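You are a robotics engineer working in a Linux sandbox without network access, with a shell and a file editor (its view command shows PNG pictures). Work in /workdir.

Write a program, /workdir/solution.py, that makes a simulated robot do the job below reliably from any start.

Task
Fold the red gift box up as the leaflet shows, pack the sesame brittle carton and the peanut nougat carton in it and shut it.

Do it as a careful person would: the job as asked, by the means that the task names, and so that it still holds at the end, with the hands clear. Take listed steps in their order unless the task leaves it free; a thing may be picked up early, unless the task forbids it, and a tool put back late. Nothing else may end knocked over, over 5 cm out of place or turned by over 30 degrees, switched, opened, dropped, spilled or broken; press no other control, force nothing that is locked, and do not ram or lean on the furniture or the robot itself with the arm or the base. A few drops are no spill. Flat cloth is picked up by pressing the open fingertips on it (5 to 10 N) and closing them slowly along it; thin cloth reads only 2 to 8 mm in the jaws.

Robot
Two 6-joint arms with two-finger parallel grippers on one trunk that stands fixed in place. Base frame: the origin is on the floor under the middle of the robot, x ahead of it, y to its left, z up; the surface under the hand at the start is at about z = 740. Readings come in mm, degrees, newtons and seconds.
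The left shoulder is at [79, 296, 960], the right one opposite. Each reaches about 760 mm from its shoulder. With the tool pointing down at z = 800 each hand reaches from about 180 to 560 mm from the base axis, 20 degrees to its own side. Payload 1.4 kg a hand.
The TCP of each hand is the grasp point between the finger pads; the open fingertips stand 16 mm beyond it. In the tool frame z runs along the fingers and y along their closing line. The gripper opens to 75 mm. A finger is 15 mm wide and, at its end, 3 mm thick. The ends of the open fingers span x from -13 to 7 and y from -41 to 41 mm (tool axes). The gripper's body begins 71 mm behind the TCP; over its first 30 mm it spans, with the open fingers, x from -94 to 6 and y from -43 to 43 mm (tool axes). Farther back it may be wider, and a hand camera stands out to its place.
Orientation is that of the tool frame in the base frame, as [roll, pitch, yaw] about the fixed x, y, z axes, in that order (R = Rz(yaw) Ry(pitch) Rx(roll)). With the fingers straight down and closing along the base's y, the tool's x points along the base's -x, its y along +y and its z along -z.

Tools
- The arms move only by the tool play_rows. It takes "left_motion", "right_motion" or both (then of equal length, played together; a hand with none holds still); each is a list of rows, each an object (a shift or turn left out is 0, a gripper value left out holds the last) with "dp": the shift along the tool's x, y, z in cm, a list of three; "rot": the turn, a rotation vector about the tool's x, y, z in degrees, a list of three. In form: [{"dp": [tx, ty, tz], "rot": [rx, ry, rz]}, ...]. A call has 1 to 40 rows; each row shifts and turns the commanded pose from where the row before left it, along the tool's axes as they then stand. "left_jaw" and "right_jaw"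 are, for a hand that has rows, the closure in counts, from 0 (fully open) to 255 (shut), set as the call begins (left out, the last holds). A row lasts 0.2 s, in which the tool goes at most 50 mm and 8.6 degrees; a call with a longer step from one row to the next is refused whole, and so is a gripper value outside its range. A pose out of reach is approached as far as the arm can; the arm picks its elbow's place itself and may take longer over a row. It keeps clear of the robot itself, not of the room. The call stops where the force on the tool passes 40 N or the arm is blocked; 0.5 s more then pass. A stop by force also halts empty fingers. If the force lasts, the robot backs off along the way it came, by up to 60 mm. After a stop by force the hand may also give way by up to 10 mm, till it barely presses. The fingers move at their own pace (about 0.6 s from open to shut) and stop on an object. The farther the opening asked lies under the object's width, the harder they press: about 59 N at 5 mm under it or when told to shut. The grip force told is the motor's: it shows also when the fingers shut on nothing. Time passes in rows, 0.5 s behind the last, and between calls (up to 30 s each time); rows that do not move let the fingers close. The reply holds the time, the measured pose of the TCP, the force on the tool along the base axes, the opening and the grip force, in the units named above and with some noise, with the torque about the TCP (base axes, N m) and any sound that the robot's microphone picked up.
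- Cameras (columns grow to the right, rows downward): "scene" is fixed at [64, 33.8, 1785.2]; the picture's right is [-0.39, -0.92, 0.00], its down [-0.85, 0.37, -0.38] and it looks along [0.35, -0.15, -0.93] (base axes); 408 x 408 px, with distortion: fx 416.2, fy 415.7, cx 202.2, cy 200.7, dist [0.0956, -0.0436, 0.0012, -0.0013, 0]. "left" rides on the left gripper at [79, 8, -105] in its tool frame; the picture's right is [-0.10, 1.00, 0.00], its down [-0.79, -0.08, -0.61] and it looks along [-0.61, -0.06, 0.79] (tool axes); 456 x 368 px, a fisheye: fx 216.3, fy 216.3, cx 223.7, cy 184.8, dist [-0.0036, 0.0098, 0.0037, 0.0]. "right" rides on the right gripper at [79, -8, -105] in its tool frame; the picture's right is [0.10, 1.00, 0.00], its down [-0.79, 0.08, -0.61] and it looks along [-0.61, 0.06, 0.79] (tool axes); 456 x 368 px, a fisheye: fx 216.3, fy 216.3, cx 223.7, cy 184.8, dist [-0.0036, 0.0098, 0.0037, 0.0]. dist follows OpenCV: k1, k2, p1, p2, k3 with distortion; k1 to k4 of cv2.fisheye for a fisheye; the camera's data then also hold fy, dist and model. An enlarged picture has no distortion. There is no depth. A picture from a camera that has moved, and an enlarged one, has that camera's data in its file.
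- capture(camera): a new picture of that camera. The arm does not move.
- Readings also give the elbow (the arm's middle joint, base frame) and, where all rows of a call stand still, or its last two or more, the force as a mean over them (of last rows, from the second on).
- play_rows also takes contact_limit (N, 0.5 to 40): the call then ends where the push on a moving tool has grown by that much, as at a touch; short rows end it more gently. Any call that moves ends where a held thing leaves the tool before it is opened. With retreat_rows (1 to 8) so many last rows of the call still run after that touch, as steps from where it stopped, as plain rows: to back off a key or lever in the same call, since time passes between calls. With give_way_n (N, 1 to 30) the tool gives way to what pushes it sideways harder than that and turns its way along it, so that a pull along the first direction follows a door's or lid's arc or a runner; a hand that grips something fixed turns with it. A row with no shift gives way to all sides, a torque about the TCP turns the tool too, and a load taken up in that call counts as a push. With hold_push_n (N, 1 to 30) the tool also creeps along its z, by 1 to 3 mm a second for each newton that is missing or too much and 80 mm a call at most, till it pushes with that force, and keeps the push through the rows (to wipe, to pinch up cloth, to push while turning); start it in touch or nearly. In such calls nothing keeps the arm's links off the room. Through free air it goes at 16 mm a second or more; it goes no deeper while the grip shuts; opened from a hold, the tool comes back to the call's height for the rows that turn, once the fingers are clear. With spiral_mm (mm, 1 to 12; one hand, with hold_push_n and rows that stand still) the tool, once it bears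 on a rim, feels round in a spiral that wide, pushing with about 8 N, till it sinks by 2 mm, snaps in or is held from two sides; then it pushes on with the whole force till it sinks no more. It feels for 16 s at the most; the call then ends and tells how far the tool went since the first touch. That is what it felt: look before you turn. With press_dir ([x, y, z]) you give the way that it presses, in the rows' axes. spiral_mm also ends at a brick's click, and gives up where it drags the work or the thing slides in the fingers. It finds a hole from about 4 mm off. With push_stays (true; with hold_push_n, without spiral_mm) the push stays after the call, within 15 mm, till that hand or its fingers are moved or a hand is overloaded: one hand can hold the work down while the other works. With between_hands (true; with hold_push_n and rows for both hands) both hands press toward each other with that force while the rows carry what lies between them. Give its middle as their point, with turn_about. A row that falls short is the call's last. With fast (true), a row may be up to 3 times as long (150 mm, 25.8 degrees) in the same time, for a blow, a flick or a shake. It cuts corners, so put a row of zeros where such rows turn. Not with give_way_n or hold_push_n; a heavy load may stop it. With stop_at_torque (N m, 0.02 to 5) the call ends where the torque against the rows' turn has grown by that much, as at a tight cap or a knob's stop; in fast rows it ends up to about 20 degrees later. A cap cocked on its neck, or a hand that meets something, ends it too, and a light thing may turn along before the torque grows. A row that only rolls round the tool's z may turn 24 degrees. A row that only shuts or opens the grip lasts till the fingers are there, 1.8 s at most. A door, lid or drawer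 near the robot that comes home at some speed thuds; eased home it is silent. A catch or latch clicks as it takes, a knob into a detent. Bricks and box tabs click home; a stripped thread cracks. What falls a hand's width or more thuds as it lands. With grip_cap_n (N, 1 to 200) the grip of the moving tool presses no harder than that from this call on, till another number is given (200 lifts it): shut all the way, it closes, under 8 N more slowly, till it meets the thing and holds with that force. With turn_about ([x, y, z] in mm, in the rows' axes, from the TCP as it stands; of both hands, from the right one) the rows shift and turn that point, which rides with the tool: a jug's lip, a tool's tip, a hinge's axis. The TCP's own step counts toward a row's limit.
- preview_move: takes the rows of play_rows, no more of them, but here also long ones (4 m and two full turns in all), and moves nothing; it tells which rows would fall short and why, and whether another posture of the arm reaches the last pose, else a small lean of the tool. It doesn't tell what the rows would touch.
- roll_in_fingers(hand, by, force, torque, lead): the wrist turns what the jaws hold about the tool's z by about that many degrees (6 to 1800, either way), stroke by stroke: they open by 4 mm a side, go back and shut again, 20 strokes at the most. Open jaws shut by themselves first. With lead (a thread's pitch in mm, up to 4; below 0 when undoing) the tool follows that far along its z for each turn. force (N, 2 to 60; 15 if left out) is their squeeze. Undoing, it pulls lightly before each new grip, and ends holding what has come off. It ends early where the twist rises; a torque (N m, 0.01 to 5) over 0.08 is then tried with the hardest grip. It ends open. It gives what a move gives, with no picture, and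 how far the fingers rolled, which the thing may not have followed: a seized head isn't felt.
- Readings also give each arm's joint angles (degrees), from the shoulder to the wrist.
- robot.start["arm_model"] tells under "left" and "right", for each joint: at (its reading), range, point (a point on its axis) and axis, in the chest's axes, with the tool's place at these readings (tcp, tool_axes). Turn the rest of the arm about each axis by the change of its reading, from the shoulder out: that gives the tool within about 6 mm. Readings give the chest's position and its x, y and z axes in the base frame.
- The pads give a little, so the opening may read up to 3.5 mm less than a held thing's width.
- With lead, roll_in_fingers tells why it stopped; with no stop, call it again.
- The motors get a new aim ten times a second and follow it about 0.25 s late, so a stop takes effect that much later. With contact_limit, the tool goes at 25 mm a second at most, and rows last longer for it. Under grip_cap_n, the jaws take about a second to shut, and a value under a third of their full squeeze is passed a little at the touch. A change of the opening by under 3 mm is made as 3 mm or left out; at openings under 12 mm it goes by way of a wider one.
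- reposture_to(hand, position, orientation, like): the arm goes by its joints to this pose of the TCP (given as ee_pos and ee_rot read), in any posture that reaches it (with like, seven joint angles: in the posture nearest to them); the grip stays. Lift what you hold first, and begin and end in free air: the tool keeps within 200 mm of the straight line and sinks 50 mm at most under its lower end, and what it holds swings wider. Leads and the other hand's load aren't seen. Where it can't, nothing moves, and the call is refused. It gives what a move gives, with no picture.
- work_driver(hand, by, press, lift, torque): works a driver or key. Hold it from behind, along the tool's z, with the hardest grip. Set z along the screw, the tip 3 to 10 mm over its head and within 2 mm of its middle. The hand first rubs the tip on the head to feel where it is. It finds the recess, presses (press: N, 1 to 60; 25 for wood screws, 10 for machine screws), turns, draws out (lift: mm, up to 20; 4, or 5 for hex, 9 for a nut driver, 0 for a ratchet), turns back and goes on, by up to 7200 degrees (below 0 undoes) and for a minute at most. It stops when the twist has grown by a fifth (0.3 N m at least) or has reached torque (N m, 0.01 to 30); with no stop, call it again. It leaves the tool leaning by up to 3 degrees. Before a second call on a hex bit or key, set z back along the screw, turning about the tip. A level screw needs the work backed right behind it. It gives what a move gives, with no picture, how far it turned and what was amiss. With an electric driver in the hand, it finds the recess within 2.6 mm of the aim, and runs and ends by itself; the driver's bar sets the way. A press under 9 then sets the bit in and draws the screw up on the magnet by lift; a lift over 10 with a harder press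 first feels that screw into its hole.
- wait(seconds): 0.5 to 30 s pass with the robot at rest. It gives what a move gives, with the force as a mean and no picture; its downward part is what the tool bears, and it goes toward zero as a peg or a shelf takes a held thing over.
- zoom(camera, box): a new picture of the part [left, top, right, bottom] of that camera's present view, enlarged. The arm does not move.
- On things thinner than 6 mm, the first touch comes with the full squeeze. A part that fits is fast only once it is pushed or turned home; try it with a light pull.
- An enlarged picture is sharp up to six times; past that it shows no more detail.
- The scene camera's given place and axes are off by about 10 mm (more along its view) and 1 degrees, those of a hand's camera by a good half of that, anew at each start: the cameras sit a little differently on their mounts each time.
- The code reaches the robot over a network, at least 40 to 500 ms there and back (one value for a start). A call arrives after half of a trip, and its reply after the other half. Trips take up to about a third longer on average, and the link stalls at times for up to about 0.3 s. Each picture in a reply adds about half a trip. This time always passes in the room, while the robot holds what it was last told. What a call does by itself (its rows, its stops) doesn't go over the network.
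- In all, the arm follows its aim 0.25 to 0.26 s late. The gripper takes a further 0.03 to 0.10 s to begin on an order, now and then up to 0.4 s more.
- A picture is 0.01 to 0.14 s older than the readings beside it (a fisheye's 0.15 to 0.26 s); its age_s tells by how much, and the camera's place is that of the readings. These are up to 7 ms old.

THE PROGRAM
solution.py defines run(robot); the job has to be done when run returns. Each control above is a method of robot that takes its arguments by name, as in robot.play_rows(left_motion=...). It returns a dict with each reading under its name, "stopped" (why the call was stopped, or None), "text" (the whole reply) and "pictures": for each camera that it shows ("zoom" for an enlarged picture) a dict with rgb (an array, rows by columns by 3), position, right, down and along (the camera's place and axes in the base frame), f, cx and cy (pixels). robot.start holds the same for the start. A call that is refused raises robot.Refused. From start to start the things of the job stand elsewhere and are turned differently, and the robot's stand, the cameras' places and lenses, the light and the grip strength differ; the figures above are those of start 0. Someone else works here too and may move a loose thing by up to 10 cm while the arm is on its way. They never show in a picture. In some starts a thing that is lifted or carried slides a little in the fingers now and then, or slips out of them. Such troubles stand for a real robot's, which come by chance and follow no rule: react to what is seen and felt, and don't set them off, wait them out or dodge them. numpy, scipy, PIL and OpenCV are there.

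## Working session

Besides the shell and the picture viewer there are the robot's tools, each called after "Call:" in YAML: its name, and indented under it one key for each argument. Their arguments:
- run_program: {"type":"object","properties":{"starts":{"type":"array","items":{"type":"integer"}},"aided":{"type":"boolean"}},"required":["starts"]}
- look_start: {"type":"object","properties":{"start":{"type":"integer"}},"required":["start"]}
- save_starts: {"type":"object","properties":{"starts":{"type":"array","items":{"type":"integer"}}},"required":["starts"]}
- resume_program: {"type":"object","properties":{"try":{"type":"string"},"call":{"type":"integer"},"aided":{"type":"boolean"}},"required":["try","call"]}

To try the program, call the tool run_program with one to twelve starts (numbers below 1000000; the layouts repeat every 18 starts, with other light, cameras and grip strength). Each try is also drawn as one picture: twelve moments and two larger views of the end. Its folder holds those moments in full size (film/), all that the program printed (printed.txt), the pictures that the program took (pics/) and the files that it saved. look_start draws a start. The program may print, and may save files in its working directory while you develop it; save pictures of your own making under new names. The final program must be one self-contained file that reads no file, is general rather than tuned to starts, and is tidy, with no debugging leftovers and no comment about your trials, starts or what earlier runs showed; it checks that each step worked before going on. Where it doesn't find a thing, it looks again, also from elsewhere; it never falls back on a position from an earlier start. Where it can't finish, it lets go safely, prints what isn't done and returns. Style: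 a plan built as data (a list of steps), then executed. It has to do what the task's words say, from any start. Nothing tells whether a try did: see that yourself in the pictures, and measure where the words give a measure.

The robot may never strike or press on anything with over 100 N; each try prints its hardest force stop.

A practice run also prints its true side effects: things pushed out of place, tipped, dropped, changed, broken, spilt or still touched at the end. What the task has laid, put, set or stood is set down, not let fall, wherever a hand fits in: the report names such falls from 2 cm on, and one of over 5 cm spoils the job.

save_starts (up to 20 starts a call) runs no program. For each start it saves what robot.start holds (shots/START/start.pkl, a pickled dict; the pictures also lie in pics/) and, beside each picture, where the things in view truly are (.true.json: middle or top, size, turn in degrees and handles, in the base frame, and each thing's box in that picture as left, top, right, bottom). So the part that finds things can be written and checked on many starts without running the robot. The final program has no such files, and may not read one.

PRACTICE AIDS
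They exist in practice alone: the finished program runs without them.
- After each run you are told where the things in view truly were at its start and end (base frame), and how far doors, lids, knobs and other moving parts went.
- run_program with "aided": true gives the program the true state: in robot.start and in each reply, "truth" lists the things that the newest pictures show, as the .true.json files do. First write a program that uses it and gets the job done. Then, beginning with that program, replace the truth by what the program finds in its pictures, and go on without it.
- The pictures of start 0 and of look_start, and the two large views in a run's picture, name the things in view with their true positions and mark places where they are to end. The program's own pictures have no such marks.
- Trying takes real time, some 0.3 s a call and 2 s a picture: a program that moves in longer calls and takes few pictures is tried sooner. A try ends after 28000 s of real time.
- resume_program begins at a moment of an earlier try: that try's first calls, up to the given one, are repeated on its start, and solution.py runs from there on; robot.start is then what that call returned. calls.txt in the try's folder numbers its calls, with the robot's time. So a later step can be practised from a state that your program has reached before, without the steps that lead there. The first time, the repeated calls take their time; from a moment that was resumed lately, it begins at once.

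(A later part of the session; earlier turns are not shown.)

View /tmp/a.png

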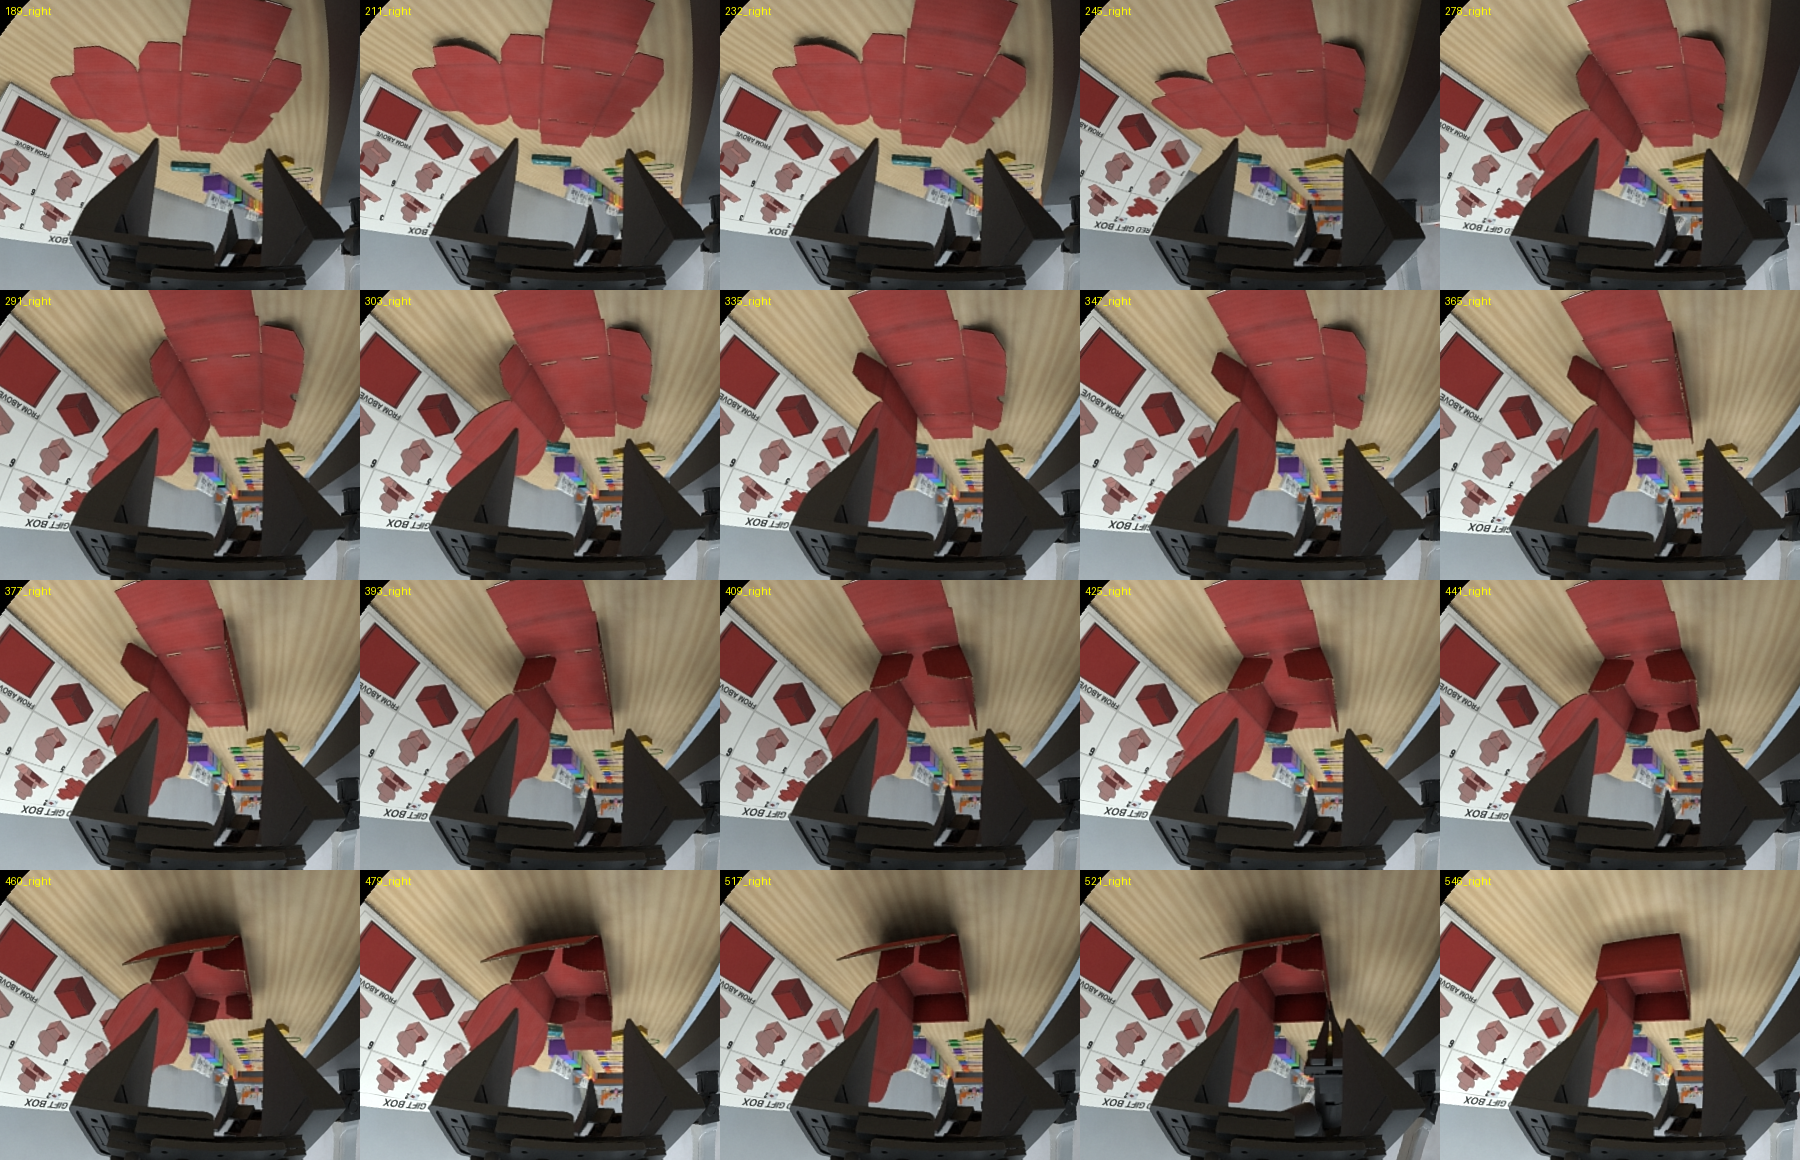

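```bash
cd /workdir; sed -n 130,244p src/j_job.py; sed -n 319,380p src/j_job.py; cat src/h_pose.py
```

```text
    def raise_front_wall(self):
        self.pin('left', ON_SIDE_WALL)
        self.check_unmoved('right')
        self.go({'right': [aim(at, 0, (10, -20)) for at in ((60, -122, 100), (30, -121, 40), (30, -119, 9))]}, jaws={'right': 0})
        self.go({'right': [aim((30, -107, 9), 0, (10, -20))] + [front_push(a) for a in range(35, 111, 15)]}, speed=50)
        reached = self.bend('right', front_push, (125, 138, 148), 3.2, 9)
        self.rig.call('wait', seconds=25)
        self.go({'right': [backed_off(front_push(a), 0) for a in (120, 100, 75)] + [aim((40, -80, 110), 0, (10, -20))]}, speed=80)
        self.unpin('left', ON_SIDE_WALL)
        return {'front': springs_back_to(reached) + 10}

    def fold_ear(self, hand, wall):
        def push(angle):
            return ear_push(wall, angle)

        way = 1 if wall == 'front' else -1
        self.pin(other(hand), ON_SIDE_WALL)
        self.check_unmoved(hand)
        first = -5 if wall == 'front' else -25
        behind, after = backed_off(shifted(push(first), y=-20 * way), 0), backed_off(push(72), 0)
        over, clear = ((30, 0, 55), (35, 0, 55)) if wall == 'front' else ((50, -5, 45), (50, -25, 50))
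        self.go({hand: [shifted(behind, *over), behind]}, jaws={hand: 0})
        self.go({hand: [push(angle) for angle in np.linspace(first, 112, 7)]}, speed=50)
        reached = self.bend(hand, push, (131, 149, 164), 1.2, 3)
        self.go({hand: [backed_off(push(angle), 0) for angle in (140, 112, 92)] + [after, shifted(after, *clear)]}, speed=70)
        self.unpin(other(hand), ON_SIDE_WALL)
        return {f'{hand} {wall} ear': springs_back_to(reached) - 4, wall: self.angle(wall) - 7}

    def raise_side_wall(self, side):
        """One hand tips the box by its front wall, so that the other gets under the side wall."""
        def low(x, z):
            return aim((x, -18, z), -90, (47, -18))

        holder = other(side)
        self.pinch_front_wall(holder)
        self.look([side], drift=4, expect={'front': 90})
        self.go({side: [low(225, 70), low(212, 14)], holder: [wall_pinch(tilt=7)]}, jaws={side: 0}, rest=1)
        self.go({side: [low(182, 14)]}, speed=60)
        self.go({side: [side_push(25, 3, 0.3)], holder: [wall_pinch()]}, speed=40)
        self.go({side: [side_push(a, a / 9, 0.6) for a in (40, 55, 70, 80, 92)] + [side_push(90, 35, 1)]}, speed=60, rest=10)
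        path = [side_push(a, 10, 0) for a in (80, 60, 40)]
        self.go({side: path + [shifted(path[-1], 35, 0, 25), aim((200, -50, 170), -30, (15, -10))]}, speed=80)
        self.free_front_wall(holder)
        return {side + ' outer': 47, side + ' top': 4, side + ' inner': 4, 'front': 82}

    def straighten_back_wall(self, hand):
        """Pulls the back wall upright by its ear, which else stands too high for the side wall to go over it."""
        back, ear = self.angle('back'), self.angle(hand + ' back ear')
        taken, pulled = ear_pinch(back, ear), ear_pinch(91, 96, (0, -0.3, -1))
        self.go({hand: [shifted(taken, 0, -25, 50), taken]}, jaws={hand: 26})
        self.pinch({hand: taken}, eased=20)
        self.go({hand: [ear_pinch(back, 96), pulled]}, speed=30, rest=1, may_slide=True)
        self.rig.jaws({hand: 26})
        self.go({hand: [shifted(backed_off(pulled, 0), 0, -25, 50)]})
        self.watch([hand])
        self.look([hand], expect={'back': 88, hand + ' outer': self.angle(hand + ' outer')})

    def locked(self, side):
        """Whether this side's tabs have clicked home, which settles the creases round them."""
        heard = self.rig.clicks > self.clicks_before.get(side, np.inf)
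        if heard:
            self.belief.fix({f'{side} {part}': 89.5 for part in ('outer', 'top', 'inner', 'front ear', 'back ear')})
            self.belief.fix({'front': 89.5, 'back': 88.5})
        return heard

    def press_tabs_home(self, side, grip):
        """Holds the doubled side wall lightly and draws the fingers down it, till its tabs click."""
        rig = self.rig
        for closure in range(3):
            self.go({side: [side_squeeze(force=1)]}, jaws={side: closure}, grip_cap_n=200, speed=30, rest=4, may_slide=True)
            if rig.opening(side) < 6.7 and rig.reading[side + '_grip_force'] > 30:
                break
        height = rig.felt(side)[2]
        for force in (2, *grip + vec(4, 8, 11, 14, 17, 20)):
            if not self.locked(side) and rig.felt(side)[2] > 8:
                self.go({side: [side_squeeze(z=height, force=force)]}, jaws={side: 0}, grip_cap_n=grip, speed=30, rest=3,
                        may_slide=True)
        here = side_squeeze(z=rig.felt(side)[2])
        self.go({side: [here]}, may_slide=True)
        self.go({side: [here]}, jaws={side: 24 if self.locked(side) else 16}, rest=4, grip_cap_n=200)

    def roll_over(self, side):
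        """Rolls the inner wall over into the box, which leaves the fingers astride both walls."""
        outer = self.angle(side + ' outer')
        inner = outer + self.angle(side + ' top') + self.angle(side + ' inner')
        if inner > 245:
            return self.go({side: [shifted(side_squeeze(72, 95), y=-20), side_squeeze(72)]}, jaws={side: 36}, speed=80)
        start = shifted(side_roll(inner - 4, outer - 4), x=14)
        self.go({side: [shifted(start, 15, 0, 60), start]}, jaws={side: 50})
        self.go({side: [side_roll(a, min(90, a - inner + outer - 2), 0.8)
                        for a in np.linspace(inner + 2, max(120, inner + 45), 4)]}, speed=60, rest=1)
        self.bend(side, side_roll, [a for a in (140, 160, 180, 200, 218) if a > min(inner + 45, 210)], 1.2, 5)
        self.go({side: [side_squeeze(68, 26, 2), side_squeeze(68, force=3)]}, jaws={side: 26}, speed=40, may_slide=True)

    def lock_side_wall(self, side):
        """One hand holds the front wall upright while the other doubles the side wall over the ears."""
        holder = other(side)
        self.clicks_before.setdefault(side, self.rig.clicks)
        self.pinch_front_wall(holder)
        self.look([side], drift=4, expect={'front': 90})
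        if self.angle('back') < 85 and self.angle(side + ' inner') < 30:
            self.straighten_back_wall(side)
        self.roll_over(side)
        for part in ('outer', 'top', 'inner'):
            self.belief.assume(f'{side} {part}', 85, 10)
        for grip in (7, 10, 13):
            self.press_tabs_home(side, grip)
            if self.locked(side):
                break
            self.go({side: [side_squeeze(force=-3)]}, speed=30, may_slide=True)
        self.go({side: [shifted(side_squeeze(z=95), y=-20)]}, jaws={side: 24 if self.locked(side) else 40}, may_slide=True)
        self.free_front_wall(holder)
        if not self.locked(side):
            raise Setback('the tabs did not click')


    def shut_lid(self):
        """Squeezes the tuck under, leads it in behind the front wall and presses the lid down."""
        def grip(lid, tuck, force=0.0):
            pose = ridge_grip(lid, tuck, min(lid + tuck / 2 - 90, 40), force)
            self.go({'right': [pose]}, jaws={'right': ridge_span(tuck)}, speed=40, rest=1)

        lid, tuck = self.angle('lid'), self.angle('tuck')
        self.make_way('right', self.belief.pose)
        path = [ridge_grip(angle, tuck, -4) for angle in (lid - 14, lid, (lid + 54) / 2, 54)]
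        self.go({'right': [shifted(path[0], 90, 0, 10), path[0]]}, jaws={'right': ridge_span(tuck)}, speed=100, grip_cap_n=200)
        self.go({'right': path[1:]}, speed=50, rest=1)
        for angle in (84, 96, 106, 116, 126, 136):
            grip(54, angle, np.interp(angle, [80, 126], [0, 1.5]))
        for lid, tuck in ((62, 136), (69, 136), (69, 120)):
            grip(lid, tuck, 1.5)
        opening = ridge_span(120) + 8
        self.rig.jaws({'right': opening})
        self.go({'right': [lid_press(69, opening, 1)]}, speed=40)
        self.go({'right': [lid_press(80, opening, 2), lid_press(90, opening, 3)]}, speed=30, rest=5)
        self.go({'right': [shifted(lid_press(90, opening), z=50)]})
        return {'lid': 88, 'tuck': 90}


# ---------------------------------------------------------------- where the hands go
# All in the box frame and written for the right hand; the left hand takes the mirror image.

WATCH = aim((150, -40, 150), -20, (35, -12))
OTHER_WATCH = aim((170, -70, 190), -60, (10, -15))
SURVEY = [aim((200, -40, 210), -90), aim((190, 10, 190), -65, (10, -18))]
OUTWARD = aim((370, 10, 210), -90)
CLOSE_VIEWS = [aim((40, -40, 150), -70), aim((60, -60, 110), -10, (20, 0)),
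               aim((10, -50, 110), -120, (5, -20)), aim((30, 0, 100), -50, (25, -20))]
BESIDE_LID = aim((170, 100, 100), -80, (25, -20))
ASIDE = aim((260, -50, 190), -70, (10, -5))
BESIDE_BOX = shifted(ASIDE, x=-30, z=-40)


def folded(**angles):
    """The blank with these creases, on both sides alike, at these angles and the others flat."""
    return Shape([angles.get(fold.split(' ', 1)[-1].replace(' ', '_'), 0) for fold in FOLDS])


def keyed(keys, at):
    """The row of a table at this value of its first column."""
    keys = np.array(keys, float)
    return np.array([np.interp(at, keys[:, 0], column) for column in keys.T[1:]])


def touching(shape, name, waypoint, opening=0.0, sides=(-1, 1)):
    """The waypoint, shifted square to a panel till the fingers just touch the panel's outer face."""
    i = NAMES.index(name)
    points = ((fingers(opening, sides) - waypoint[9:]) @ tool(*waypoint[3:6]).T + waypoint[:3] - shape.shift[i]) @ shape.rot[i]
    over = within(OUTLINES[i], points[:, :2])
    return shifted(waypoint, *-shape.normal(name) * points[over, 2].max()) if over.any() else waypoint


def pinching(shape, name, at, bearing, force=(0, 0, 0), point=TIP):
    """The fingers either side of a panel at a point of it, coming from this bearing on the flat blank."""
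    rot = shape.rot[NAMES.index(name)] @ turn(UP, bearing) @ np.array([[0, 0, -1], [-1, 0, 0], [0, 1, 0]])
    return aim_axes(shape.place(name, (*at, CARD / 2)), rot, force, point)


def pinning(at, heading, lean):
    """Both open fingertips on the flat card, the hand leaning toward its camera."""
    lean = lean * vec(cos(heading), sin(heading))
    return aim(vec(at, 1), heading, lean, point=lowest(heading, lean))


ON_LID = pinning((48, 165), -35, 30)
ON_SIDE_WALL = pinning((178, -5), 0, 32)


def spanning(finger, out, heading, lean, opening, tilt=0.0, force=0.0, share=1.0):
    """One fingertip on the card at a place and the other toward out, the hand tipped over the first by tilt.

    The first finger takes this share of the force.
    """
    lean = lean * vec(cos(heading), sin(heading))
    point = lowest(heading, lean)
    point[1] = (opening / 2 + 2) * (1 - 2 * share) * np.sign(tool(heading)[:, 1] @ out)
    rot = turn(np.cross(out, UP), tilt - 2) @ tool(heading, *lean)
    return aim_axes(finger + share * CARD * UP + (opening + 4) * (1 - share) * out, rot, -force * UP, point)


def lid_lift(back, lid, wing, force=0.0):
    """The pinch on the wing by which the lid and the back wall are raised; it swivels as they rise."""
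    shape = folded(back=back, lid=lid, wing=wing)
    bearing = np.interp(back, [0, 15, 30, 45, 60, 75], [-15, -12, 0, 15, 32, 48])
    return pinching(shape, 'right wing', (98, 166), bearing, force * shape.normal('back'), vec(0, 0, 8))


def lid_push(back):
    """The same pinch, keeping the lid about upright while the back wall leans into the box."""
    return lid_lift(back, np.interp(back, [70, 146, 163], [87, 103, 116]) - back, np.interp(back, [75, 109], [42, 17]))


def front_push(angle):
    shape = folded(front=angle)
    return aim(shape.place('front', (30, -99.5, -2)), 0, (10, -20), np.interp(angle, [30, 100], [1, 3]) * shape.normal('front'))


EAR_WAYS = {   # the ear's angle, the hand's heading and lean, and the angle to which the ear's wall gives
    'front': [(-10, -120, 30, 0, 88), (45, -105, 33, -8, 90), (90, -55, 33, -16, 87), (125, -28, 20, -8, 82),
              (160, -20, 5, -2, 78)],
    'back': [(-25, -108, 50, -24, 88), (55, -106, 48, -27, 88), (95, -88, 34, -37, 86), (125, -88, 10, -42, 80),
             (165, -88, -2, -42, 77)]}


def ear_push(wall, angle):
    heading, lean_x, lean_y, upright = keyed(EAR_WAYS[wall], angle)
    shape, name = folded(**{wall: upright, wall + '_ear': angle}), f'right {wall} ear'
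    way = 1 if wall == 'front' else -1
    force = np.interp(angle, [0, 90], [0.3, 1.2]) * vec(-sin(angle), way * cos(angle), 0)
    return touching(shape, name, aim(shape.place(name, (114.5, -way * 73.5, -4)), heading, (lean_x, lean_y), force))


def ear_pinch(back, ear, force=(0, 0, 0)):
    return pinching(folded(back=back, back_ear=ear), 'right back ear', (106, 86.5), 62, force)


def wall_pinch(y=-53.8, z=37.0, tilt=0.0):
    """The pinch on the front wall; tilt lifts the box's far side."""
    rot, pivot = turn((0, 1, 0), tilt), vec(78, 0, 0)
    return aim_axes(pivot + rot @ (vec(46, y, z) - pivot) + UP * tilt / 4, rot @ tool(0, 33, 0))


def side_hold(gap=0.0, force=0.0):
    """Both open fingertips against the upright side wall."""
    return aim((80 + gap, 0, 26), 0, (42, 0), (-force, 0, 0), vec(-4, 0, 16))


def side_push(outer, rest, force):
    """The shut fingers under the side wall; rest is the bend of its other two creases together."""
    shape = folded(outer=outer, top=rest / 2, inner=rest / 2)
    lean = keyed([(8, 47, -18), (45, 40, -18), (90, 20, -20)], outer)
    start = aim(shape.place('right inner', (178, -18, -4)), -90, lean, force * shape.normal('right inner'))
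    return touching(shape, 'right inner', start)


def side_roll(angle, outer=90.0, force=0.0):
    """The inner one of the open fingers behind the inner wall, which stands at this angle to the floor."""
    shape = folded(outer=outer, top=(angle - outer) / 2, inner=(angle - outer) / 2)
    lean = np.interp(angle, [45, 90, 150, 180, 220, 270], [30, 25, 20, 15, 11, 0]), -20
    start = aim(shape.place('right inner', (181, -20, -3)), -90, lean, force * shape.normal('right inner'), TIP + [0, 26.5, 0])
    return touching(shape, 'right inner', start, 50, (1,))


def side_squeeze(x=75.6, z=20.0, force=0.0):
    """The fingers astride the doubled side wall."""
    return aim((x, -20, z), -90, (0, -14), (0, 0, -force))


def wing_pinch(lid, wing, force=0.0):
    return pinching(folded(back=89.5, lid=lid, wing=wing), 'right wing', (101, 178), 24, (0, 0, -force))


def tuck_pinch(lid, tuck, force=0.0):
    return pinching(folded(back=89.5, lid=lid, tuck=tuck), 'tuck', (42, 244), 38, (0, 0, -force))


def lid_corner(lid, out=0.0, off=0.0, up=0.0, force=(0, 0, 0)):
    """One finger behind the lid and the other, 50 mm ahead of it, on the wing."""
    shape = folded(back=89.5, lid=lid)
    rot = turn((1, 0, 0), np.interp(lid, [-15, 10, 50], [12, 15, 40])) @ tool(-135, 20, 20)
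    start = aim_axes(shape.place('lid', (68.5, 175.6, 33)), rot, force, vec(6, -25, 16))
    return shifted(touching(shape, 'lid', start, 50, (1,)), *vec(out, 0, 0) + shape.rot[NAMES.index('lid')] @ vec(0, up, -off))


def ridge_span(tuck):
    """The opening of fingers that hold lid and tuck 32 mm either side of their crease."""
    return 64 * cos(tuck / 2) + CARD * sin(tuck / 2)


def ridge_grip(lid, tuck, lean, force=0.0):
    """The fingers astride the crease between lid and tuck."""
    rot = turn((1, 0, 0), lean) @ tool(0, 8, 0)
    at = folded(back=89.5, lid=lid, tuck=tuck).place('tuck', (25, 248.4, 0))
    return aim_axes(at, rot, (0, 0, -force), vec(5, ridge_span(tuck) / 2, 16))


def lid_press(lid, opening, force=0.0):
    """The rear one of the open fingers on the lid."""
    at = folded(back=89.5, lid=lid).place('lid', (15, 184.4, 0))
    return aim(at, 0, (8, 0), (0, 0, -force), vec(5, -opening / 2, 16))
```

```bash
cd /workdir; cat src/e_belief.py; grep -n "def match_box" -A32 src/g_find.py; grep -n "def fingers" -A16 src/*.py
```

```text
# ---------------------------------------------------------------- what the pictures have shown so far

class Belief:
    """A Kalman filter over the errors of the arms and cameras, the box's place and the angle of each crease."""
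    ARM = {'left': slice(0, 18), 'right': slice(18, 36)}
    BOX, ANGLES, BLANK = slice(36, 39), slice(39, None), slice(36, None)

    def __init__(self, arms):
        self.arms = arms
        self.mean = vec(ARM_ERROR, ARM_ERROR, np.zeros(3 + len(FOLDS)))
        self.cov = np.diag(vec(ARM_SPREAD, ARM_SPREAD, 50, 50, 20, [0.3] * len(FOLDS)) ** 2)
        self.free = np.ones(len(FOLDS), bool)
        for hand in HANDS:
            arms[hand].error = self.mean[self.ARM[hand]]

    @property
    def pose(self):
        return self.mean[self.BOX].copy()

    @property
    def origin(self):
        return vec(self.mean[self.BOX][:2], TABLE)

    @property
    def yaw(self):
        return self.mean[self.BOX][2]

    @property
    def shape(self):
        return Shape(self.mean[self.ANGLES])

    def angle(self, fold):
        return self.mean[self.ANGLES][FOLDS.index(fold)]

    def to_box(self, point):
        return (point - self.origin) @ turn(UP, self.yaw)

    def save(self):
        return self.mean.copy(), self.cov.copy()

    def restore(self, saved):
        self.mean[:], self.cov[:] = saved

    def assume(self, fold, angle, spread):
        """Forgets a crease's angle and takes this one."""
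        i = self.ANGLES.start + FOLDS.index(fold)
        self.cov[i, :] = self.cov[:, i] = 0
        self.mean[i], self.cov[i, i] = angle, spread ** 2

    def fix(self, angles):
        """These creases can no longer leave these angles."""
        for fold, angle in angles.items():
            self.assume(fold, angle, 0.5)
            self.free[FOLDS.index(fold)] = False

    def loosen(self, mm):
        """The box may have slid by about so much, and the creases that are bent may have crept."""
        bent = self.free & (np.abs(self.mean[self.ANGLES]) > 3)
        self.cov[self.BLANK, self.BLANK] += np.diag(vec(mm, mm, mm / 2.5, 1.2 * bent)) ** 2

    def camera(self, shot):
        """A shot's camera in the room: place, axes, and how these shift and turn with the state."""
        jac = np.zeros((6, len(self.mean)))
        arm = self.arms[shot.camera]
        p, rot, points, axes = arm.true_chain(shot.q, shot.lead)
        given = rot @ shot.mount[1]
        place = p + rot @ shot.mount[0] + given @ arm.error[12:15]
        part = jac[:, self.ARM[shot.camera]]
        part[:3, :6], part[3:, :6] = np.radians(np.cross(axes, place - points)).T, axes.T
        part[:3, 6:9] = part[3:, 9:12] = np.eye(3)
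        part[:3, 9:12] = np.radians(np.cross(np.eye(3), place - points[0])).T
        part[:3, 12:15] = part[3:, 15:18] = given
        return place, given @ matrix(arm.error[15:18]), jac

    def put_in_room(self, shots):
        for shot in shots:
            shot.place, shot.rot, _ = self.camera(shot)

    def set_view(self, shot, local=np.zeros(6)):
        """Puts the shot's camera into the box frame and tells how it moves there with the state."""
        place, rot, jac = self.camera(shot)
        jac[:2, self.BOX.start:self.BOX.start + 2] = -np.eye(2)
        jac[:, self.BOX.start + 2] = -vec(np.radians(np.cross(UP, place - self.origin)), UP)
        back = turn(UP, -self.yaw)
        shot.place, shot.rot = self.to_box(place) + local[:3], matrix(local[3:]) @ back @ rot
        return np.vstack([back @ jac[:3], back @ jac[3:]])

    def fit(self, shot):
        """Lays the blank's outline on the picture's and learns from it; returns the share of it that matched."""
        size = len(self.mean)
        before = vec(self.mean, np.zeros(6))
        prior = np.diag(vec(np.zeros(size), [shot.play] * 3, [shot.play / 4] * 3) ** 2)
        prior[:size, :size] = self.cov
        firmness = np.linalg.inv(prior)
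        state, share = before.copy(), 0.0
        for widen in (3, 2.5, 1.8, 1.2, 0.7, 0.4, 0.2, 0.1):
            moves = np.c_[self.set_view(shot, state[size:]), np.eye(6)]
            shape = self.shape
            points, panel, pixels, normals, weight = outline_points(shot, shape)
            if len(points) < 10:
                share = 0.0
                break
            pull = np.stack([((shot.project(points + 0.1 * e) - pixels) * normals).sum(1) * 10 for e in np.eye(3)], 1)
            jac = -np.c_[pull, np.radians(np.cross(points - shot.place, pull))] @ moves
            swing = np.cross(shape.axis[None], points[:, None] - shape.pivot[None])
            jac[:, self.ANGLES.start:size] = np.radians(np.einsum('nkj,nj->nk', swing, pull)) * CARRIED[panel]
            reach = np.minimum(widen * np.sqrt(((jac @ prior) * jac).sum(1)), 12 * widen) + 2.5
            miss = find_edges(shot, pixels, normals, reach)
            found = np.isfinite(miss)
            miss, step = np.where(found, miss, 0), np.zeros(len(state))
            for scale in (2, 3, 4, 5, 5):
                trust = found * weight / ((1 + ((miss - jac @ step) * scale / reach) ** 2) * (0.6 + reach / 6)) ** 2
                gained = firmness + jac.T @ (jac * trust[:, None])
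                step = np.linalg.solve(gained, jac.T @ (trust * miss) - firmness @ (state - before))
            state += step
            self.mean[:] = state[:size]
            share = np.mean(found & (np.abs(miss - jac @ step) < 1))
        if share < 0.45:
            self.mean[:] = before[:size]
            self.set_view(shot)
        else:
            self.set_view(shot, state[size:])
            self.cov = np.linalg.inv(gained)[:size, :size]
        return share

    def finger_ray(self, shot, point):
        """The way from a hand's camera to a point of its tool, in the camera's axes."""
        error = self.arms[shot.camera].error
        return unit(((point - shot.mount[0]) @ shot.mount[1] - error[12:15]) @ matrix(error[15:18]))

    def learn_finger(self, shot, point, pixel):
        """Learns from where a known point of the tool shows in its own camera."""
        columns = np.arange(12, 18) + self.ARM[shot.camera].start
        before = self.mean.copy()
        for _ in range(3):
            expected = shot.lens(self.finger_ray(shot, point))
            jac = np.zeros((2, len(self.mean)))
            for i in columns:
                self.mean[i] += 0.01
                jac[:, i] = (shot.lens(self.finger_ray(shot, point)) - expected) / 0.01
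                self.mean[i] -= 0.01
            gain = self.cov @ jac.T @ np.linalg.inv(jac @ self.cov @ jac.T + (shot.focal[0] / 800) ** 2 * np.eye(2))
            self.mean[:] = before + gain @ (pixel - expected + jac @ (self.mean - before))
        self.cov -= gain @ jac @ self.cov


62:def match_box(belief, shots, drift):
63-    """Brings the believed box onto the red in these shots; returns the share of its outline that then fits."""
64-    belief.put_in_room(shots)
65-    silhouette = Silhouette(shots, 'box')
66-    expected = belief.mean[belief.BLANK].copy()
67-    spread = vec(drift, drift, drift / 2.5, np.sqrt(np.diag(belief.cov)[belief.ANGLES]))
68-    doubtful = np.flatnonzero(spread[3:] > 4) + 3
69-
70-    def score(state):
71-        surprise = np.log1p(((state - expected) / spread) ** 2).sum()
72-        surprise += 5 * np.abs(state[3:] - np.clip(state[3:], *FOLD_RANGES.T)).sum()
73-        return silhouette.score(Shape(state[3:]).rings(), state[:3]) - 40 * surprise
74-
75-    steps = np.zeros(len(expected))
76-    steps[:3], steps[doubtful] = (6, 6, 3), 8
77-    state = climb(score, expected, steps, 2)[1]
78-    for i in doubtful:
79-        trials = [vec(state[:i], angle, state[i + 1:]) for angle in range(*FOLD_RANGES[i - 3], 8)]
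80-        state = max([state] + trials, key=score)
81-    for pair in combinations(np.flatnonzero(spread[3:] > 15), 2):
82-        if CARRIED[pair[1] + 1, pair[0]]:
83-            trials = np.tile(state, (100, 1))
84-            trials[:, np.add(pair, 3)] = list(product(*(np.linspace(*FOLD_RANGES[i], 10) for i in pair)))
85-            state = max((climb(score, trial, steps * (spread > 15), 2) for trial in [state] + sorted(trials, key=score)[-3:]),
86-                        key=lambda found: found[0])[1]
87-    belief.mean[belief.BLANK] = climb(score, state, steps, 4)[1]
88-    belief.loosen(max(drift, np.linalg.norm(belief.pose - expected[:3]) / 3))
89-    return np.mean([belief.fit(shot) for shot in shots])
90-
91-
92-class Table:
93-    """A map of the table top: where it is, where it is free, and from where to where it is clear ahead."""
94-    CELL = 4.0
src/d_arm.py:18:def fingers(opening, sides=(-1, 1)):
src/d_arm.py-19-    """Points all round the fingers, in the tool frame."""
src/d_arm.py-20-    return np.vstack([np.c_[FINGER_BACK[:, 0], side * (opening / 2 + thick), FINGER_BACK[:, 1]]
src/d_arm.py-21-                      for side in sides for thick in (0 * FINGER_THICKNESS, FINGER_THICKNESS)])
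src/d_arm.py-22-
src/d_arm.py-23-
src/d_arm.py-24-class Arm:
src/d_arm.py-25-    """One arm's kinematics, as its motors read them and as they truly are."""
src/d_arm.py-26-    JOINTS = [0, 1, 3, 4, 5, 6]
src/d_arm.py-27-
src/d_arm.py-28-    def __init__(self, model, chest, axes):
src/d_arm.py-29-        axes = np.array(axes, float).T
src/d_arm.py-30-        self.zero = np.array(model['at'])[self.JOINTS]
src/d_arm.py-31-        self.range = np.array(model['range'])[self.JOINTS] + [1.0, -1.0]
src/d_arm.py-32-        self.points = np.array(model['point'])[self.JOINTS] @ axes.T + chest
src/d_arm.py-33-        self.axes = unit(np.array(model['axis'])[self.JOINTS] @ axes.T)
src/d_arm.py-34-        self.tcp = axes @ model['tcp'] + chest
```

```bash
cd /workdir; for r in 087_start3007 087_start3009 090_start5005 087_start3010; do echo == $r; awk '/STEP 5/{f=1} /STEP 6/{f=0} f' runs/$r/log.txt | grep -vE "drag|watch|make_way|carton|park|take|carry|set_down" | cut -c1-150 | tail -27; done
```

```text
== 087_start3007
 249  395 STEP 5 raise the back wall
 261  410   look arrange:1528 lr 0.98 [354.    0.2 269.2]  front=21 back=65 lid=-18 rw=21
 273  423   look arrange:1528 lr 0.99 [367.7   0.7 270.3]  front=21 back=64 lid=-18 rw=20
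 274  426   mv pin:1633<raise_back_wall:1722  l[-179   -5   11] d[ 0 -1 -1] F[-1 -1  1] o75.0  
 275  429   mv pin:1634<raise_back_wall:1722  l[-174   -5    4] d[-4 -5 -3] F[-1 -1 20] o75.0  
 276  429   look check_unmoved:1276<raise_back_wall:1723 r 0.99 [368.8  -0.2 270.2]  front=21 back=64 lid=-18 rw=21
 277  433   mv raise_back_wall:1725  r[ 91 108  93] d[ 1 -2 -3] F[0 6 0] o30.2  
 278  435   mv pinch:1576<raise_back_wall:1726  r[ 91 108  93] d[-1 -3 -1] F[ 0 -3  1] o1.1 g51  
 279  437   mv pinch:1581<raise_back_wall:1726  r[ 91 108  93] d[-1 -2 -1] F[0 3 0] o1.7 g8  
 280  439   mv raise_back_wall:1727  r[ 87  53 105] d[-3 -3  4] F[0 3 0] o2.0 g10  
 281  441   mv pinch:1576<raise_back_wall:1730  r[ 87  53 105] d[-4 -3  4] F[0 3 2] o1.1 g51  
 282  443   mv bend:1644<raise_back_wall:1731  r[ 89  45 106] d[-5 -8  4] F[0 2 1] o1.1 g51  
 283  444   mv bend:1644<raise_back_wall:1731  r[ 91  34 106] d[-5 -8  2] F[0 1 0] o1.1 g51  
 284  445   mv bend:1644<raise_back_wall:1731  r[ 92  23 103] d[-6 -2  5] F[-1  1  1] o1.1 g51  
 285  446   mv bend:1644<raise_back_wall:1731  r[92 10 97] d[-5 -1  5] F[2 5 3] o1.1 g50  
 286  447   mv bend:1644<raise_back_wall:1731  r[92  0 90] d[-5  0  5] F[1 4 3] o1.1 g51  
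 287  448   mv bend:1644<raise_back_wall:1731  r[ 92 -10  81] d[-5  1  8] F[2 3 2] o1.1 g51  
 288  449   mv bend:1644<raise_back_wall:1731  r[ 92 -10  81] d[-5  0  6] F[2 0 3] o1.1 g51  
 289  450   mv bend:1644<raise_back_wall:1731  r[ 92 -20  70] d[-1  3  4] F[4 1 8] o1.1 g51  
 290  451   mv bend:1644<raise_back_wall:1731  r[ 92 -27  60] d[-1  3  7] F[ 6 -3 14] o1.1 g51  
 291  452   mv bend:1644<raise_back_wall:1731  r[ 92 -27  60] d[-1  2  5] F[ 5 -1  8] o1.1 g51  
 292  453   mv bend:1644<raise_back_wall:1731  r[ 92 -27  60] d[-1  2  5] F[ 4  1 10] o1.1 g51  
 294  482   mv raise_back_wall:1734  r[ 92  56 107] d[ 0  0 -1] F[ 0 -4  0] o1.1 g51  
 295  484   mv raise_back_wall:1735  r[ 92  56 107] d[-1  0 -1] F[ 0 -1  0] o30.2  
 296  485   mv raise_back_wall:1736  r[126  54 150] d[-1 -2 -2] F[-1 -2 -2] o30.2  
 297  489   mv unpin:1637<raise_back_wall:1737  l[-216   -5   71] d[ 0 -2  0] F[ 1 -2  0] o75.0  
 302  492   look  lr 0.97 [366.6   0.3 270. ]  front=22 lid=-15 lbe=-15 rbe=-15 rw=21
== 087_start3009
 252  388   look arrange:1528 lr 0.91 [355.6  -0.5 267.3]  front=21 back=67 lid=-20 rw=27
 264  401   look arrange:1528 lr 0.95 [369.1   0.2 268.7]  front=21 back=65 lid=-20 rw=27
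 265  404   mv pin:1633<raise_back_wall:1722  l[-179   -5   11] d[-1 -1 -1] F[0 0 1] o74.9  
 266  407   mv pin:1634<raise_back_wall:1722  l[-174   -5    4] d[-4 -3 -2] F[-2 -1 24] o74.9  
 267  407   look check_unmoved:1276<raise_back_wall:1723 r 0.92 [369.9  -1.8 268.4]  front=21 back=66 lid=-21 rw=27
 268  411   mv raise_back_wall:1725  r[ 90 104  95] d[-1 -1 -3] F[1 6 0] o30.1  
 269  413   mv pinch:1576<raise_back_wall:1726  r[ 90 104  95] d[-2 -1 -3] F[0 3 0] o1.0 g57  
 270  414   mv pinch:1581<raise_back_wall:1726  r[ 90 104  95] d[-2 -2 -3] F[ 0  4 -1] o1.8 g10  
 271  417   mv raise_back_wall:1727  r[ 87  53 105] d[-3 -1  2] F[1 3 1] o2.4 g8  
 272  419   mv pinch:1576<raise_back_wall:1730  r[ 87  53 105] d[-5 -1  3] F[1 2 2] o1.0 g57  
 273  420   mv bend:1644<raise_back_wall:1731  r[ 89  45 106] d[-6 -8  2] F[-1  1  1] o1.0 g57  
 274  421   mv bend:1644<raise_back_wall:1731  r[ 91  34 106] d[-7 -8  2] F[-2  3  0] o1.0 g57  
 275  422   mv bend:1644<raise_back_wall:1731  r[ 92  23 103] d[-7 -4  3] F[-1  1  0] o1.0 g57  
 276  423   mv bend:1644<raise_back_wall:1731  r[92 10 97] d[-7  1  6] F[-2  3  0] o1.0 g57  
 277  424   mv bend:1644<raise_back_wall:1731  r[92  0 90] d[-6  1  5] F[0 5 0] o1.0 g57  
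 278  426   mv bend:1644<raise_back_wall:1731  r[ 92 -10  81] d[-6  2  7] F[1 1 2] o1.0 g57  
 279  426   mv bend:1644<raise_back_wall:1731  r[ 92 -10  81] d[-6  2  7] F[1 3 4] o1.0 g56  
 280  427   mv bend:1644<raise_back_wall:1731  r[ 92 -10  81] d[-6  1  6] F[1 3 2] o1.0 g57  
 281  428   mv bend:1644<raise_back_wall:1731  r[ 92 -20  70] d[-3  3  5] F[3 3 7] o1.0 g57  
 282  429   mv bend:1644<raise_back_wall:1731  r[ 92 -20  70] d[-2  2  2] F[2 2 3] o1.0 g57  
 283  430   mv bend:1644<raise_back_wall:1731  r[ 92 -27  60] d[-2  4  6] F[ 5  0 10] o1.0 g57  
 284  431   mv bend:1644<raise_back_wall:1731  r[ 92 -27  60] d[-2  3  4] F[4 3 9] o1.0 g57  
 286  460   mv raise_back_wall:1734  r[ 92  56 107] d[-1  0 -1] F[ 1 -5  0] o1.0 g57  
 287  462   mv raise_back_wall:1735  r[ 92  56 107] d[-1  0 -1] F[ 0 -2  0] o30.1  
 288  463   mv raise_back_wall:1736  r[126  54 150] d[-1  0 -2] F[ 0  1 -2] o30.1  
 289  466   mv unpin:1637<raise_back_wall:1737  l[-216   -5   71] d[1 1 0] F[ 0  1 -2] o74.9  
 294  470   look  lr 0.95 [368.6  -1.1 268.1]  front=21 lid=-13 lbe=-14 rbe=-14 rw=27
== 090_start5005
 263  444   look arrange:1529 lr 0.97 [354.1   1.4 269.5] (369 0 -91) front=21 back=70 lid=-21 rw=21/22
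 275  459   look arrange:1529 lr 0.99 [370.    1.  270.3] (386 -1 -90) front=21 back=69 lid=-22 rw=21/22
 276  463   mv pin:1634<raise_back_wall:1723  l[-179   -5   11] d[ 0 -1 -1] F[ 0 -2  2] o75.1  
 277  466   mv pin:1635<raise_back_wall:1723  l[-174   -5    4] d[-5 -5 -4] F[-1  0 20] o75.1  
 278  466   look check_unmoved:1276<raise_back_wall:1724 r 1.00 [370.7   0.2 270.1] (386 -1 -90) front=21 back=69 lid=-22 rw=21/22
 279  470   mv raise_back_wall:1726  r[ 91 101  96] d[-2  0 -1] F[ 1 -7  0] o30.3  
 280  472   mv pinch:1577<raise_back_wall:1727  r[ 91 101  96] d[-2  0 -1] F[ 0 -4  1] o1.1 g51  
 281  474   mv pinch:1582<raise_back_wall:1727  r[ 91 101  96] d[-2  0 -1] F[1 0 1] o1.9 g8  
 282  477   mv raise_back_wall:1728  r[ 87  53 105] d[-1 -2  4] F[1 1 1] o2.2 g6  
 283  479   mv pinch:1577<raise_back_wall:1731  r[ 87  53 105] d[-3 -3  4] F[1 1 3] o1.1 g50  
 284  481   mv bend:1645<raise_back_wall:1732  r[ 89  45 106] d[-4 -7  3] F[0 2 1] o1.1 g51  
 285  482   mv bend:1645<raise_back_wall:1732  r[ 91  34 106] d[-5 -6  3] F[-1  2  1] o1.1 g51  
 286  483   mv bend:1645<raise_back_wall:1732  r[ 92  23 103] d[-6 -6  2] F[-2  5  0] o1.1 g52  
 287  484   mv bend:1645<raise_back_wall:1732  r[92 10 97] d[-4  0  5] F[2 2 3] o1.1 g50  
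 288  486   mv bend:1645<raise_back_wall:1732  r[92  0 90] d[-4  0  6] F[0 4 1] o1.1 g51  
 289  487   mv bend:1645<raise_back_wall:1732  r[ 92 -10  81] d[-4  0  7] F[0 3 2] o1.1 g50  
 290  488   mv bend:1645<raise_back_wall:1732  r[ 92 -10  81] d[-4  0  7] F[3 4 2] o1.1 g51  
 291  489   mv bend:1645<raise_back_wall:1732  r[ 92 -20  70] d[-2  2  7] F[ 6 -2 10] o1.1 g51  
 292  490   mv bend:1645<raise_back_wall:1732  r[ 92 -20  70] d[-2  0  5] F[5 0 8] o1.1 g51  
 293  491   mv bend:1645<raise_back_wall:1732  r[ 92 -27  60] d[-2  1  9] F[ 8 -5 16] o1.1 g51  
 294  492   mv bend:1645<raise_back_wall:1732  r[ 92 -27  60] d[-2  0  8] F[ 5 -4 13] o1.1 g51  
 295  493   mv bend:1645<raise_back_wall:1732  r[ 92 -27  60] d[-2 -1  6] F[ 4 -1  9] o1.1 g50  
 297  522   mv raise_back_wall:1735  r[ 92  56 107] d[-2 -1  1] F[ 1 -3  0] o1.1 g51  
 298  524   mv raise_back_wall:1736  r[ 92  56 107] d[-2 -1  1] F[ 0 -3  0] o30.0  
 299  526   mv raise_back_wall:1737  r[126  54 150] d[ 1 -2 -1] F[-1  1 -2] o30.0  
 300  529   mv unpin:1638<raise_back_wall:1738  l[-216   -5   71] d[ 0 -4 -2] F[ 0 -1 -2] o75.1  
 305  533   look  lr 0.99 [369.4   0.7 269.9] (385 -1 -90) front=22 lid=-18 lbe=-30/-29 rbe=-29/-29 rw=20/21
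== 087_start3010
 256  430 STEP 5 raise the back wall
```

```bash
cd /workdir; sed -n 1,110p src/d_arm.py; cat dev/lib1.py | head -40; ls runs/090_start5005/*.pkl | head -30 | tr '\n' ' '
```

```text
# ---------------------------------------------------------------- the arms

TIP = np.array([1.0, 0.0, 16.0])                            # end of the shut fingers, in the tool frame
STIFFNESS = np.radians([80, 80, 80, 10, 10, 10]) * 1000     # N mm for each degree that a joint trails
STICTION = np.array([0.28, 0.85, 0.45, 0.52, 0.57, 0.42])   # degrees by which a moving joint trails
BACKLASH = np.array([0.18, 0.05, 0.03, 0.08, 0.06, 0.04])
SAG = np.array([0.0, 0.054, 0.138, 0.2, 0.6, 0.0]) / 1000   # degrees unseen by the motor, for each N mm
FINGER_BACK = ring(np.array([(6.5, -62), (6.5, 16), (-4, 16), (-14, 2), (-30, -18), (-48, -34), (-65, -43), (-90, -50)]), 2)
FINGER_THICKNESS = np.interp(-FINGER_BACK[:, 1], [-16, 0, 15, 35, 55, 70], [3, 5.5, 8, 15, 23, 24])
HOUSING = np.array([(85, 0, -121, 22), *product([-44], [0], (-110, -150, -190), [20]),     # balls: x, y, z and radius
                    *product((-88, -44, 1), (-37, 0, 37), (-68, -95), [0])])
TRUNK_FRONT, TRUNK_HEIGHTS = 157, (790, 858)                # the part of the robot that stands out toward the table
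# What a start changes: joint offsets, shift and tilt of the arm's base, shift and tilt of the camera.
ARM_ERROR = vec(np.zeros(9), -0.15, -0.9, np.zeros(7))
ARM_SPREAD = vec(1, 1, 1, 4, 1.5, 2.5, [15] * 3, 0.3, 0.3, 0.1, [8] * 3, [0.6] * 3)


def fingers(opening, sides=(-1, 1)):
    """Points all round the fingers, in the tool frame."""
    return np.vstack([np.c_[FINGER_BACK[:, 0], side * (opening / 2 + thick), FINGER_BACK[:, 1]]
                      for side in sides for thick in (0 * FINGER_THICKNESS, FINGER_THICKNESS)])


class Arm:
    """One arm's kinematics, as its motors read them and as they truly are."""
    JOINTS = [0, 1, 3, 4, 5, 6]

    def __init__(self, model, chest, axes):
        axes = np.array(axes, float).T
        self.zero = np.array(model['at'])[self.JOINTS]
        self.range = np.array(model['range'])[self.JOINTS] + [1.0, -1.0]
        self.points = np.array(model['point'])[self.JOINTS] @ axes.T + chest
        self.axes = unit(np.array(model['axis'])[self.JOINTS] @ axes.T)
        self.tcp = axes @ model['tcp'] + chest
        self.tcp_rot = matrix(rotvec(axes @ np.array(model['tool_axes']).T))
        self.error = ARM_ERROR.copy()

    @property
    def limits(self):
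        """The readings at which the joints are within their range, both as read and in truth."""
        return self.range - np.c_[np.minimum(self.error[:6], 0), np.maximum(self.error[:6], 0)]

    def chain(self, q):
        """The tool's place and axes, and a point and the axis of each joint."""
        rot, shift, points, axes = np.eye(3), np.zeros(3), [], []
        for axis, point, angle in zip(self.axes, self.points, q - self.zero):
            points.append(rot @ point + shift)
            axes.append(rot @ axis)
            step = turn(axis, angle)
            rot, shift = rot @ step, shift + rot @ (point - step @ point)
        return rot @ self.tcp + shift, rot @ self.tcp_rot, np.array(points), np.array(axes)

    def sag(self, q):
        p, rot, points, axes = self.chain(q)
        masses = [((points[1] + points[2]) / 2, 1.3, 2), ((points[2] + points[3]) / 2, 1.0, 3), (points[4], 0.45, 4),
                  (points[5], 0.4, 5), (p + rot @ vec(-22, 0, -111), 0.85, 6)]
        torque = np.zeros(6)
        for centre, mass, joints in masses:
            torque[:joints] -= 9.81 * mass * np.cross(axes[:joints], centre - points[:joints])[:, 2]
        return SAG * torque

    def base(self):
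        rot = matrix(self.error[9:12])
        return rot, self.points[0] - rot @ self.points[0] + self.error[6:9]

    def true_chain(self, q, lead=0.0):
        """Like chain, but in truth, for readings q of joints that last moved the way of lead."""
        p, rot, points, axes = self.chain(q + self.error[:6] + self.sag(q) - BACKLASH * lead)
        tilt, shift = self.base()
        return tilt @ p + shift, tilt @ rot, points @ tilt.T + shift, axes @ tilt.T

    def solve(self, p, rot, point, q):
        """The readings, searched from q, at which a point of the tool truly is at p and the tool has these axes.

        Also returns whether the pose is reached; at a joint's limit the axes may be a little off.
        """
        tilt, shift = self.base()
        p, rot, bias = tilt.T @ (p - shift), tilt.T @ rot, self.error[:6] + self.sag(q)
        low, high = self.limits.T
        for lever in [200] * 25 + [15] * 10:
            at, now, points, axes = self.chain(q + bias)
            at = at + now @ point
            miss = vec(p - at, lever * np.radians(rotvec(rot @ now.T)))
            jac = np.vstack([np.cross(axes, at - points).T, lever * axes.T])
            free = np.ones(6, bool)
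            for _ in range(2):
                step = np.linalg.solve((jac * free).T @ (jac * free) + lever / 8 * np.eye(6), (jac * free).T @ miss)
                free &= np.where(step > 0, q < high, q > low)
            q = np.clip(q + np.degrees(step * min(1, 0.4 / (np.abs(step).max() + 1e-9))), low, high)
            if np.abs(miss).max() < 0.05:
                break
        reached = np.linalg.norm(miss[:3]) < 2 and np.degrees(np.linalg.norm(miss[3:]) / lever) < 12
        return np.clip(q + bias - self.error[:6] - self.sag(q), low, high), reached

    def ease(self, q, opening):
        """How far a posture keeps from the joints' limits, a straight elbow and the trunk; below 0 it is too near."""
        p, rot, _, _ = self.chain(q)
        balls = np.vstack([HOUSING, np.pad(fingers(opening), ((0, 0), (0, 1)))])
        x, _, z = (p + balls[:, :3] @ rot.T).T
        outside = np.c_[x - TRUNK_FRONT, np.maximum(TRUNK_HEIGHTS[0] - z, z - TRUNK_HEIGHTS[1])]
        gap = (np.linalg.norm(np.maximum(outside, 0), axis=1) - balls[:, 3]).min()
        return min(np.minimum(q - self.limits[:, 0], self.limits[:, 1] - q).min() - 4, (q[2] - 35) / 2, (gap - 18) / 2)


import pickle
np.set_printoptions(precision=1,suppress=True,linewidth=200)
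DOWN=Rot.from_euler('xyz',[180,0,180],degrees=True)
def Rz(a): return Rot.from_euler('z',a,degrees=True)
def Rx(a): return Rot.from_euler('x',a,degrees=True)
def Ry(a): return Rot.from_euler('y',a,degrees=True)
T=Rz(90)*DOWN
KP=np.array([80,80,80,10,10,10.]);FR=np.array([0.28,0.85,0.45,0.52,0.57,0.42])
LOG=[];H=('left','right');TIP=np.array([0,0,16.])
class Rig:
    def __init__(s,robot):
        s.robot=robot;s.r=d=robot.start;s.truth={};s.note(s.r)
        try: model=d['arm_model']
        except KeyError: model=None
        s.K={h:Kin(model[h],np.array(d['chest position']),d['chest axes']) for h in H}
        s.cmd={};s.des={};s.sg={};s.q={}
        for h in H: s.sync(h)
        s.scene=d['pictures'].get('scene') or s.snap('scene')
        s.box0=s.box()
    def sync(s,h):
        p,R=s.meas(h);s.cmd[h]=(p,R);s.des[h]=(p+R.apply(TIP),R,np.zeros(3));s.sg[h]=np.zeros(6);s.q[h]=np.array(s.r[h+'_joint angles'])[Kin.IDX]
    def note(s,r):
        for t in r.get('truth',[]): s.truth[t['name'].replace('red gift box ','')]=t
        if 'truth' in r: s.fresh=[t['name'].replace('red gift box ','') for t in r['truth']]
        if 'clock' in r: s.r=r
    def meas(s,h):
        return np.array(s.r[h+'_ee_pos'],float), Rot.from_euler('xyz',s.r[h+'_ee_rot'],degrees=True)
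    def box(s):
        b=s.truth['red gift box'];c=np.array(b['centre'],float);c[2]=740
        return c,Rz(b['yaw'])
    def repo(s,h,w):
        p,R,F=w;p=p-R.apply(TIP)
        r=s.robot.reposture_to(hand=h,position=list(map(float,p)),orientation=R.as_euler('xyz',degrees=True).tolist());s.note(r);s.sync(h);s.cmd[h]=(p,R);s.des[h]=w
    def go(s,step=25,ang=6,hold=0,**kw):
        paths={h:kw.pop(h) for h in H if h in kw}
        rows={h:[] for h in paths}
        for k in range(max(len(v) for v in paths.values())):
            n=1
            for h,v in paths.items():
                p0,R0,F0=s.des[h];p1,R1,F1=v[min(k,len(v)-1)]
runs/090_start5005/ck_01.pkl runs/090_start5005/ck_02.pkl runs/090_start5005/ck_03.pkl runs/090_start5005/ck_04.pkl runs/090_start5005/ck_05.pkl runs/090_start5005/ck_06.pkl runs/090_start5005/ck_07.pkl runs/090_start5005/ck_08.pkl runs/090_start5005/ck_09.pkl runs/090_start5005/ck_10.pkl runs/090_start5005/ck_11.pkl runs/090_start5005/ck_12.pkl runs/090_start5005/ck_13.pkl runs/090_start5005/ck_14.pkl runs/090_start5005/ck_15.pkl runs/090_start5005/ck_16.pkl runs/090_start5005/ck_17.pkl runs/090_start5005/ck_18.pkl runs/090_start5005/looks.pkl 
```

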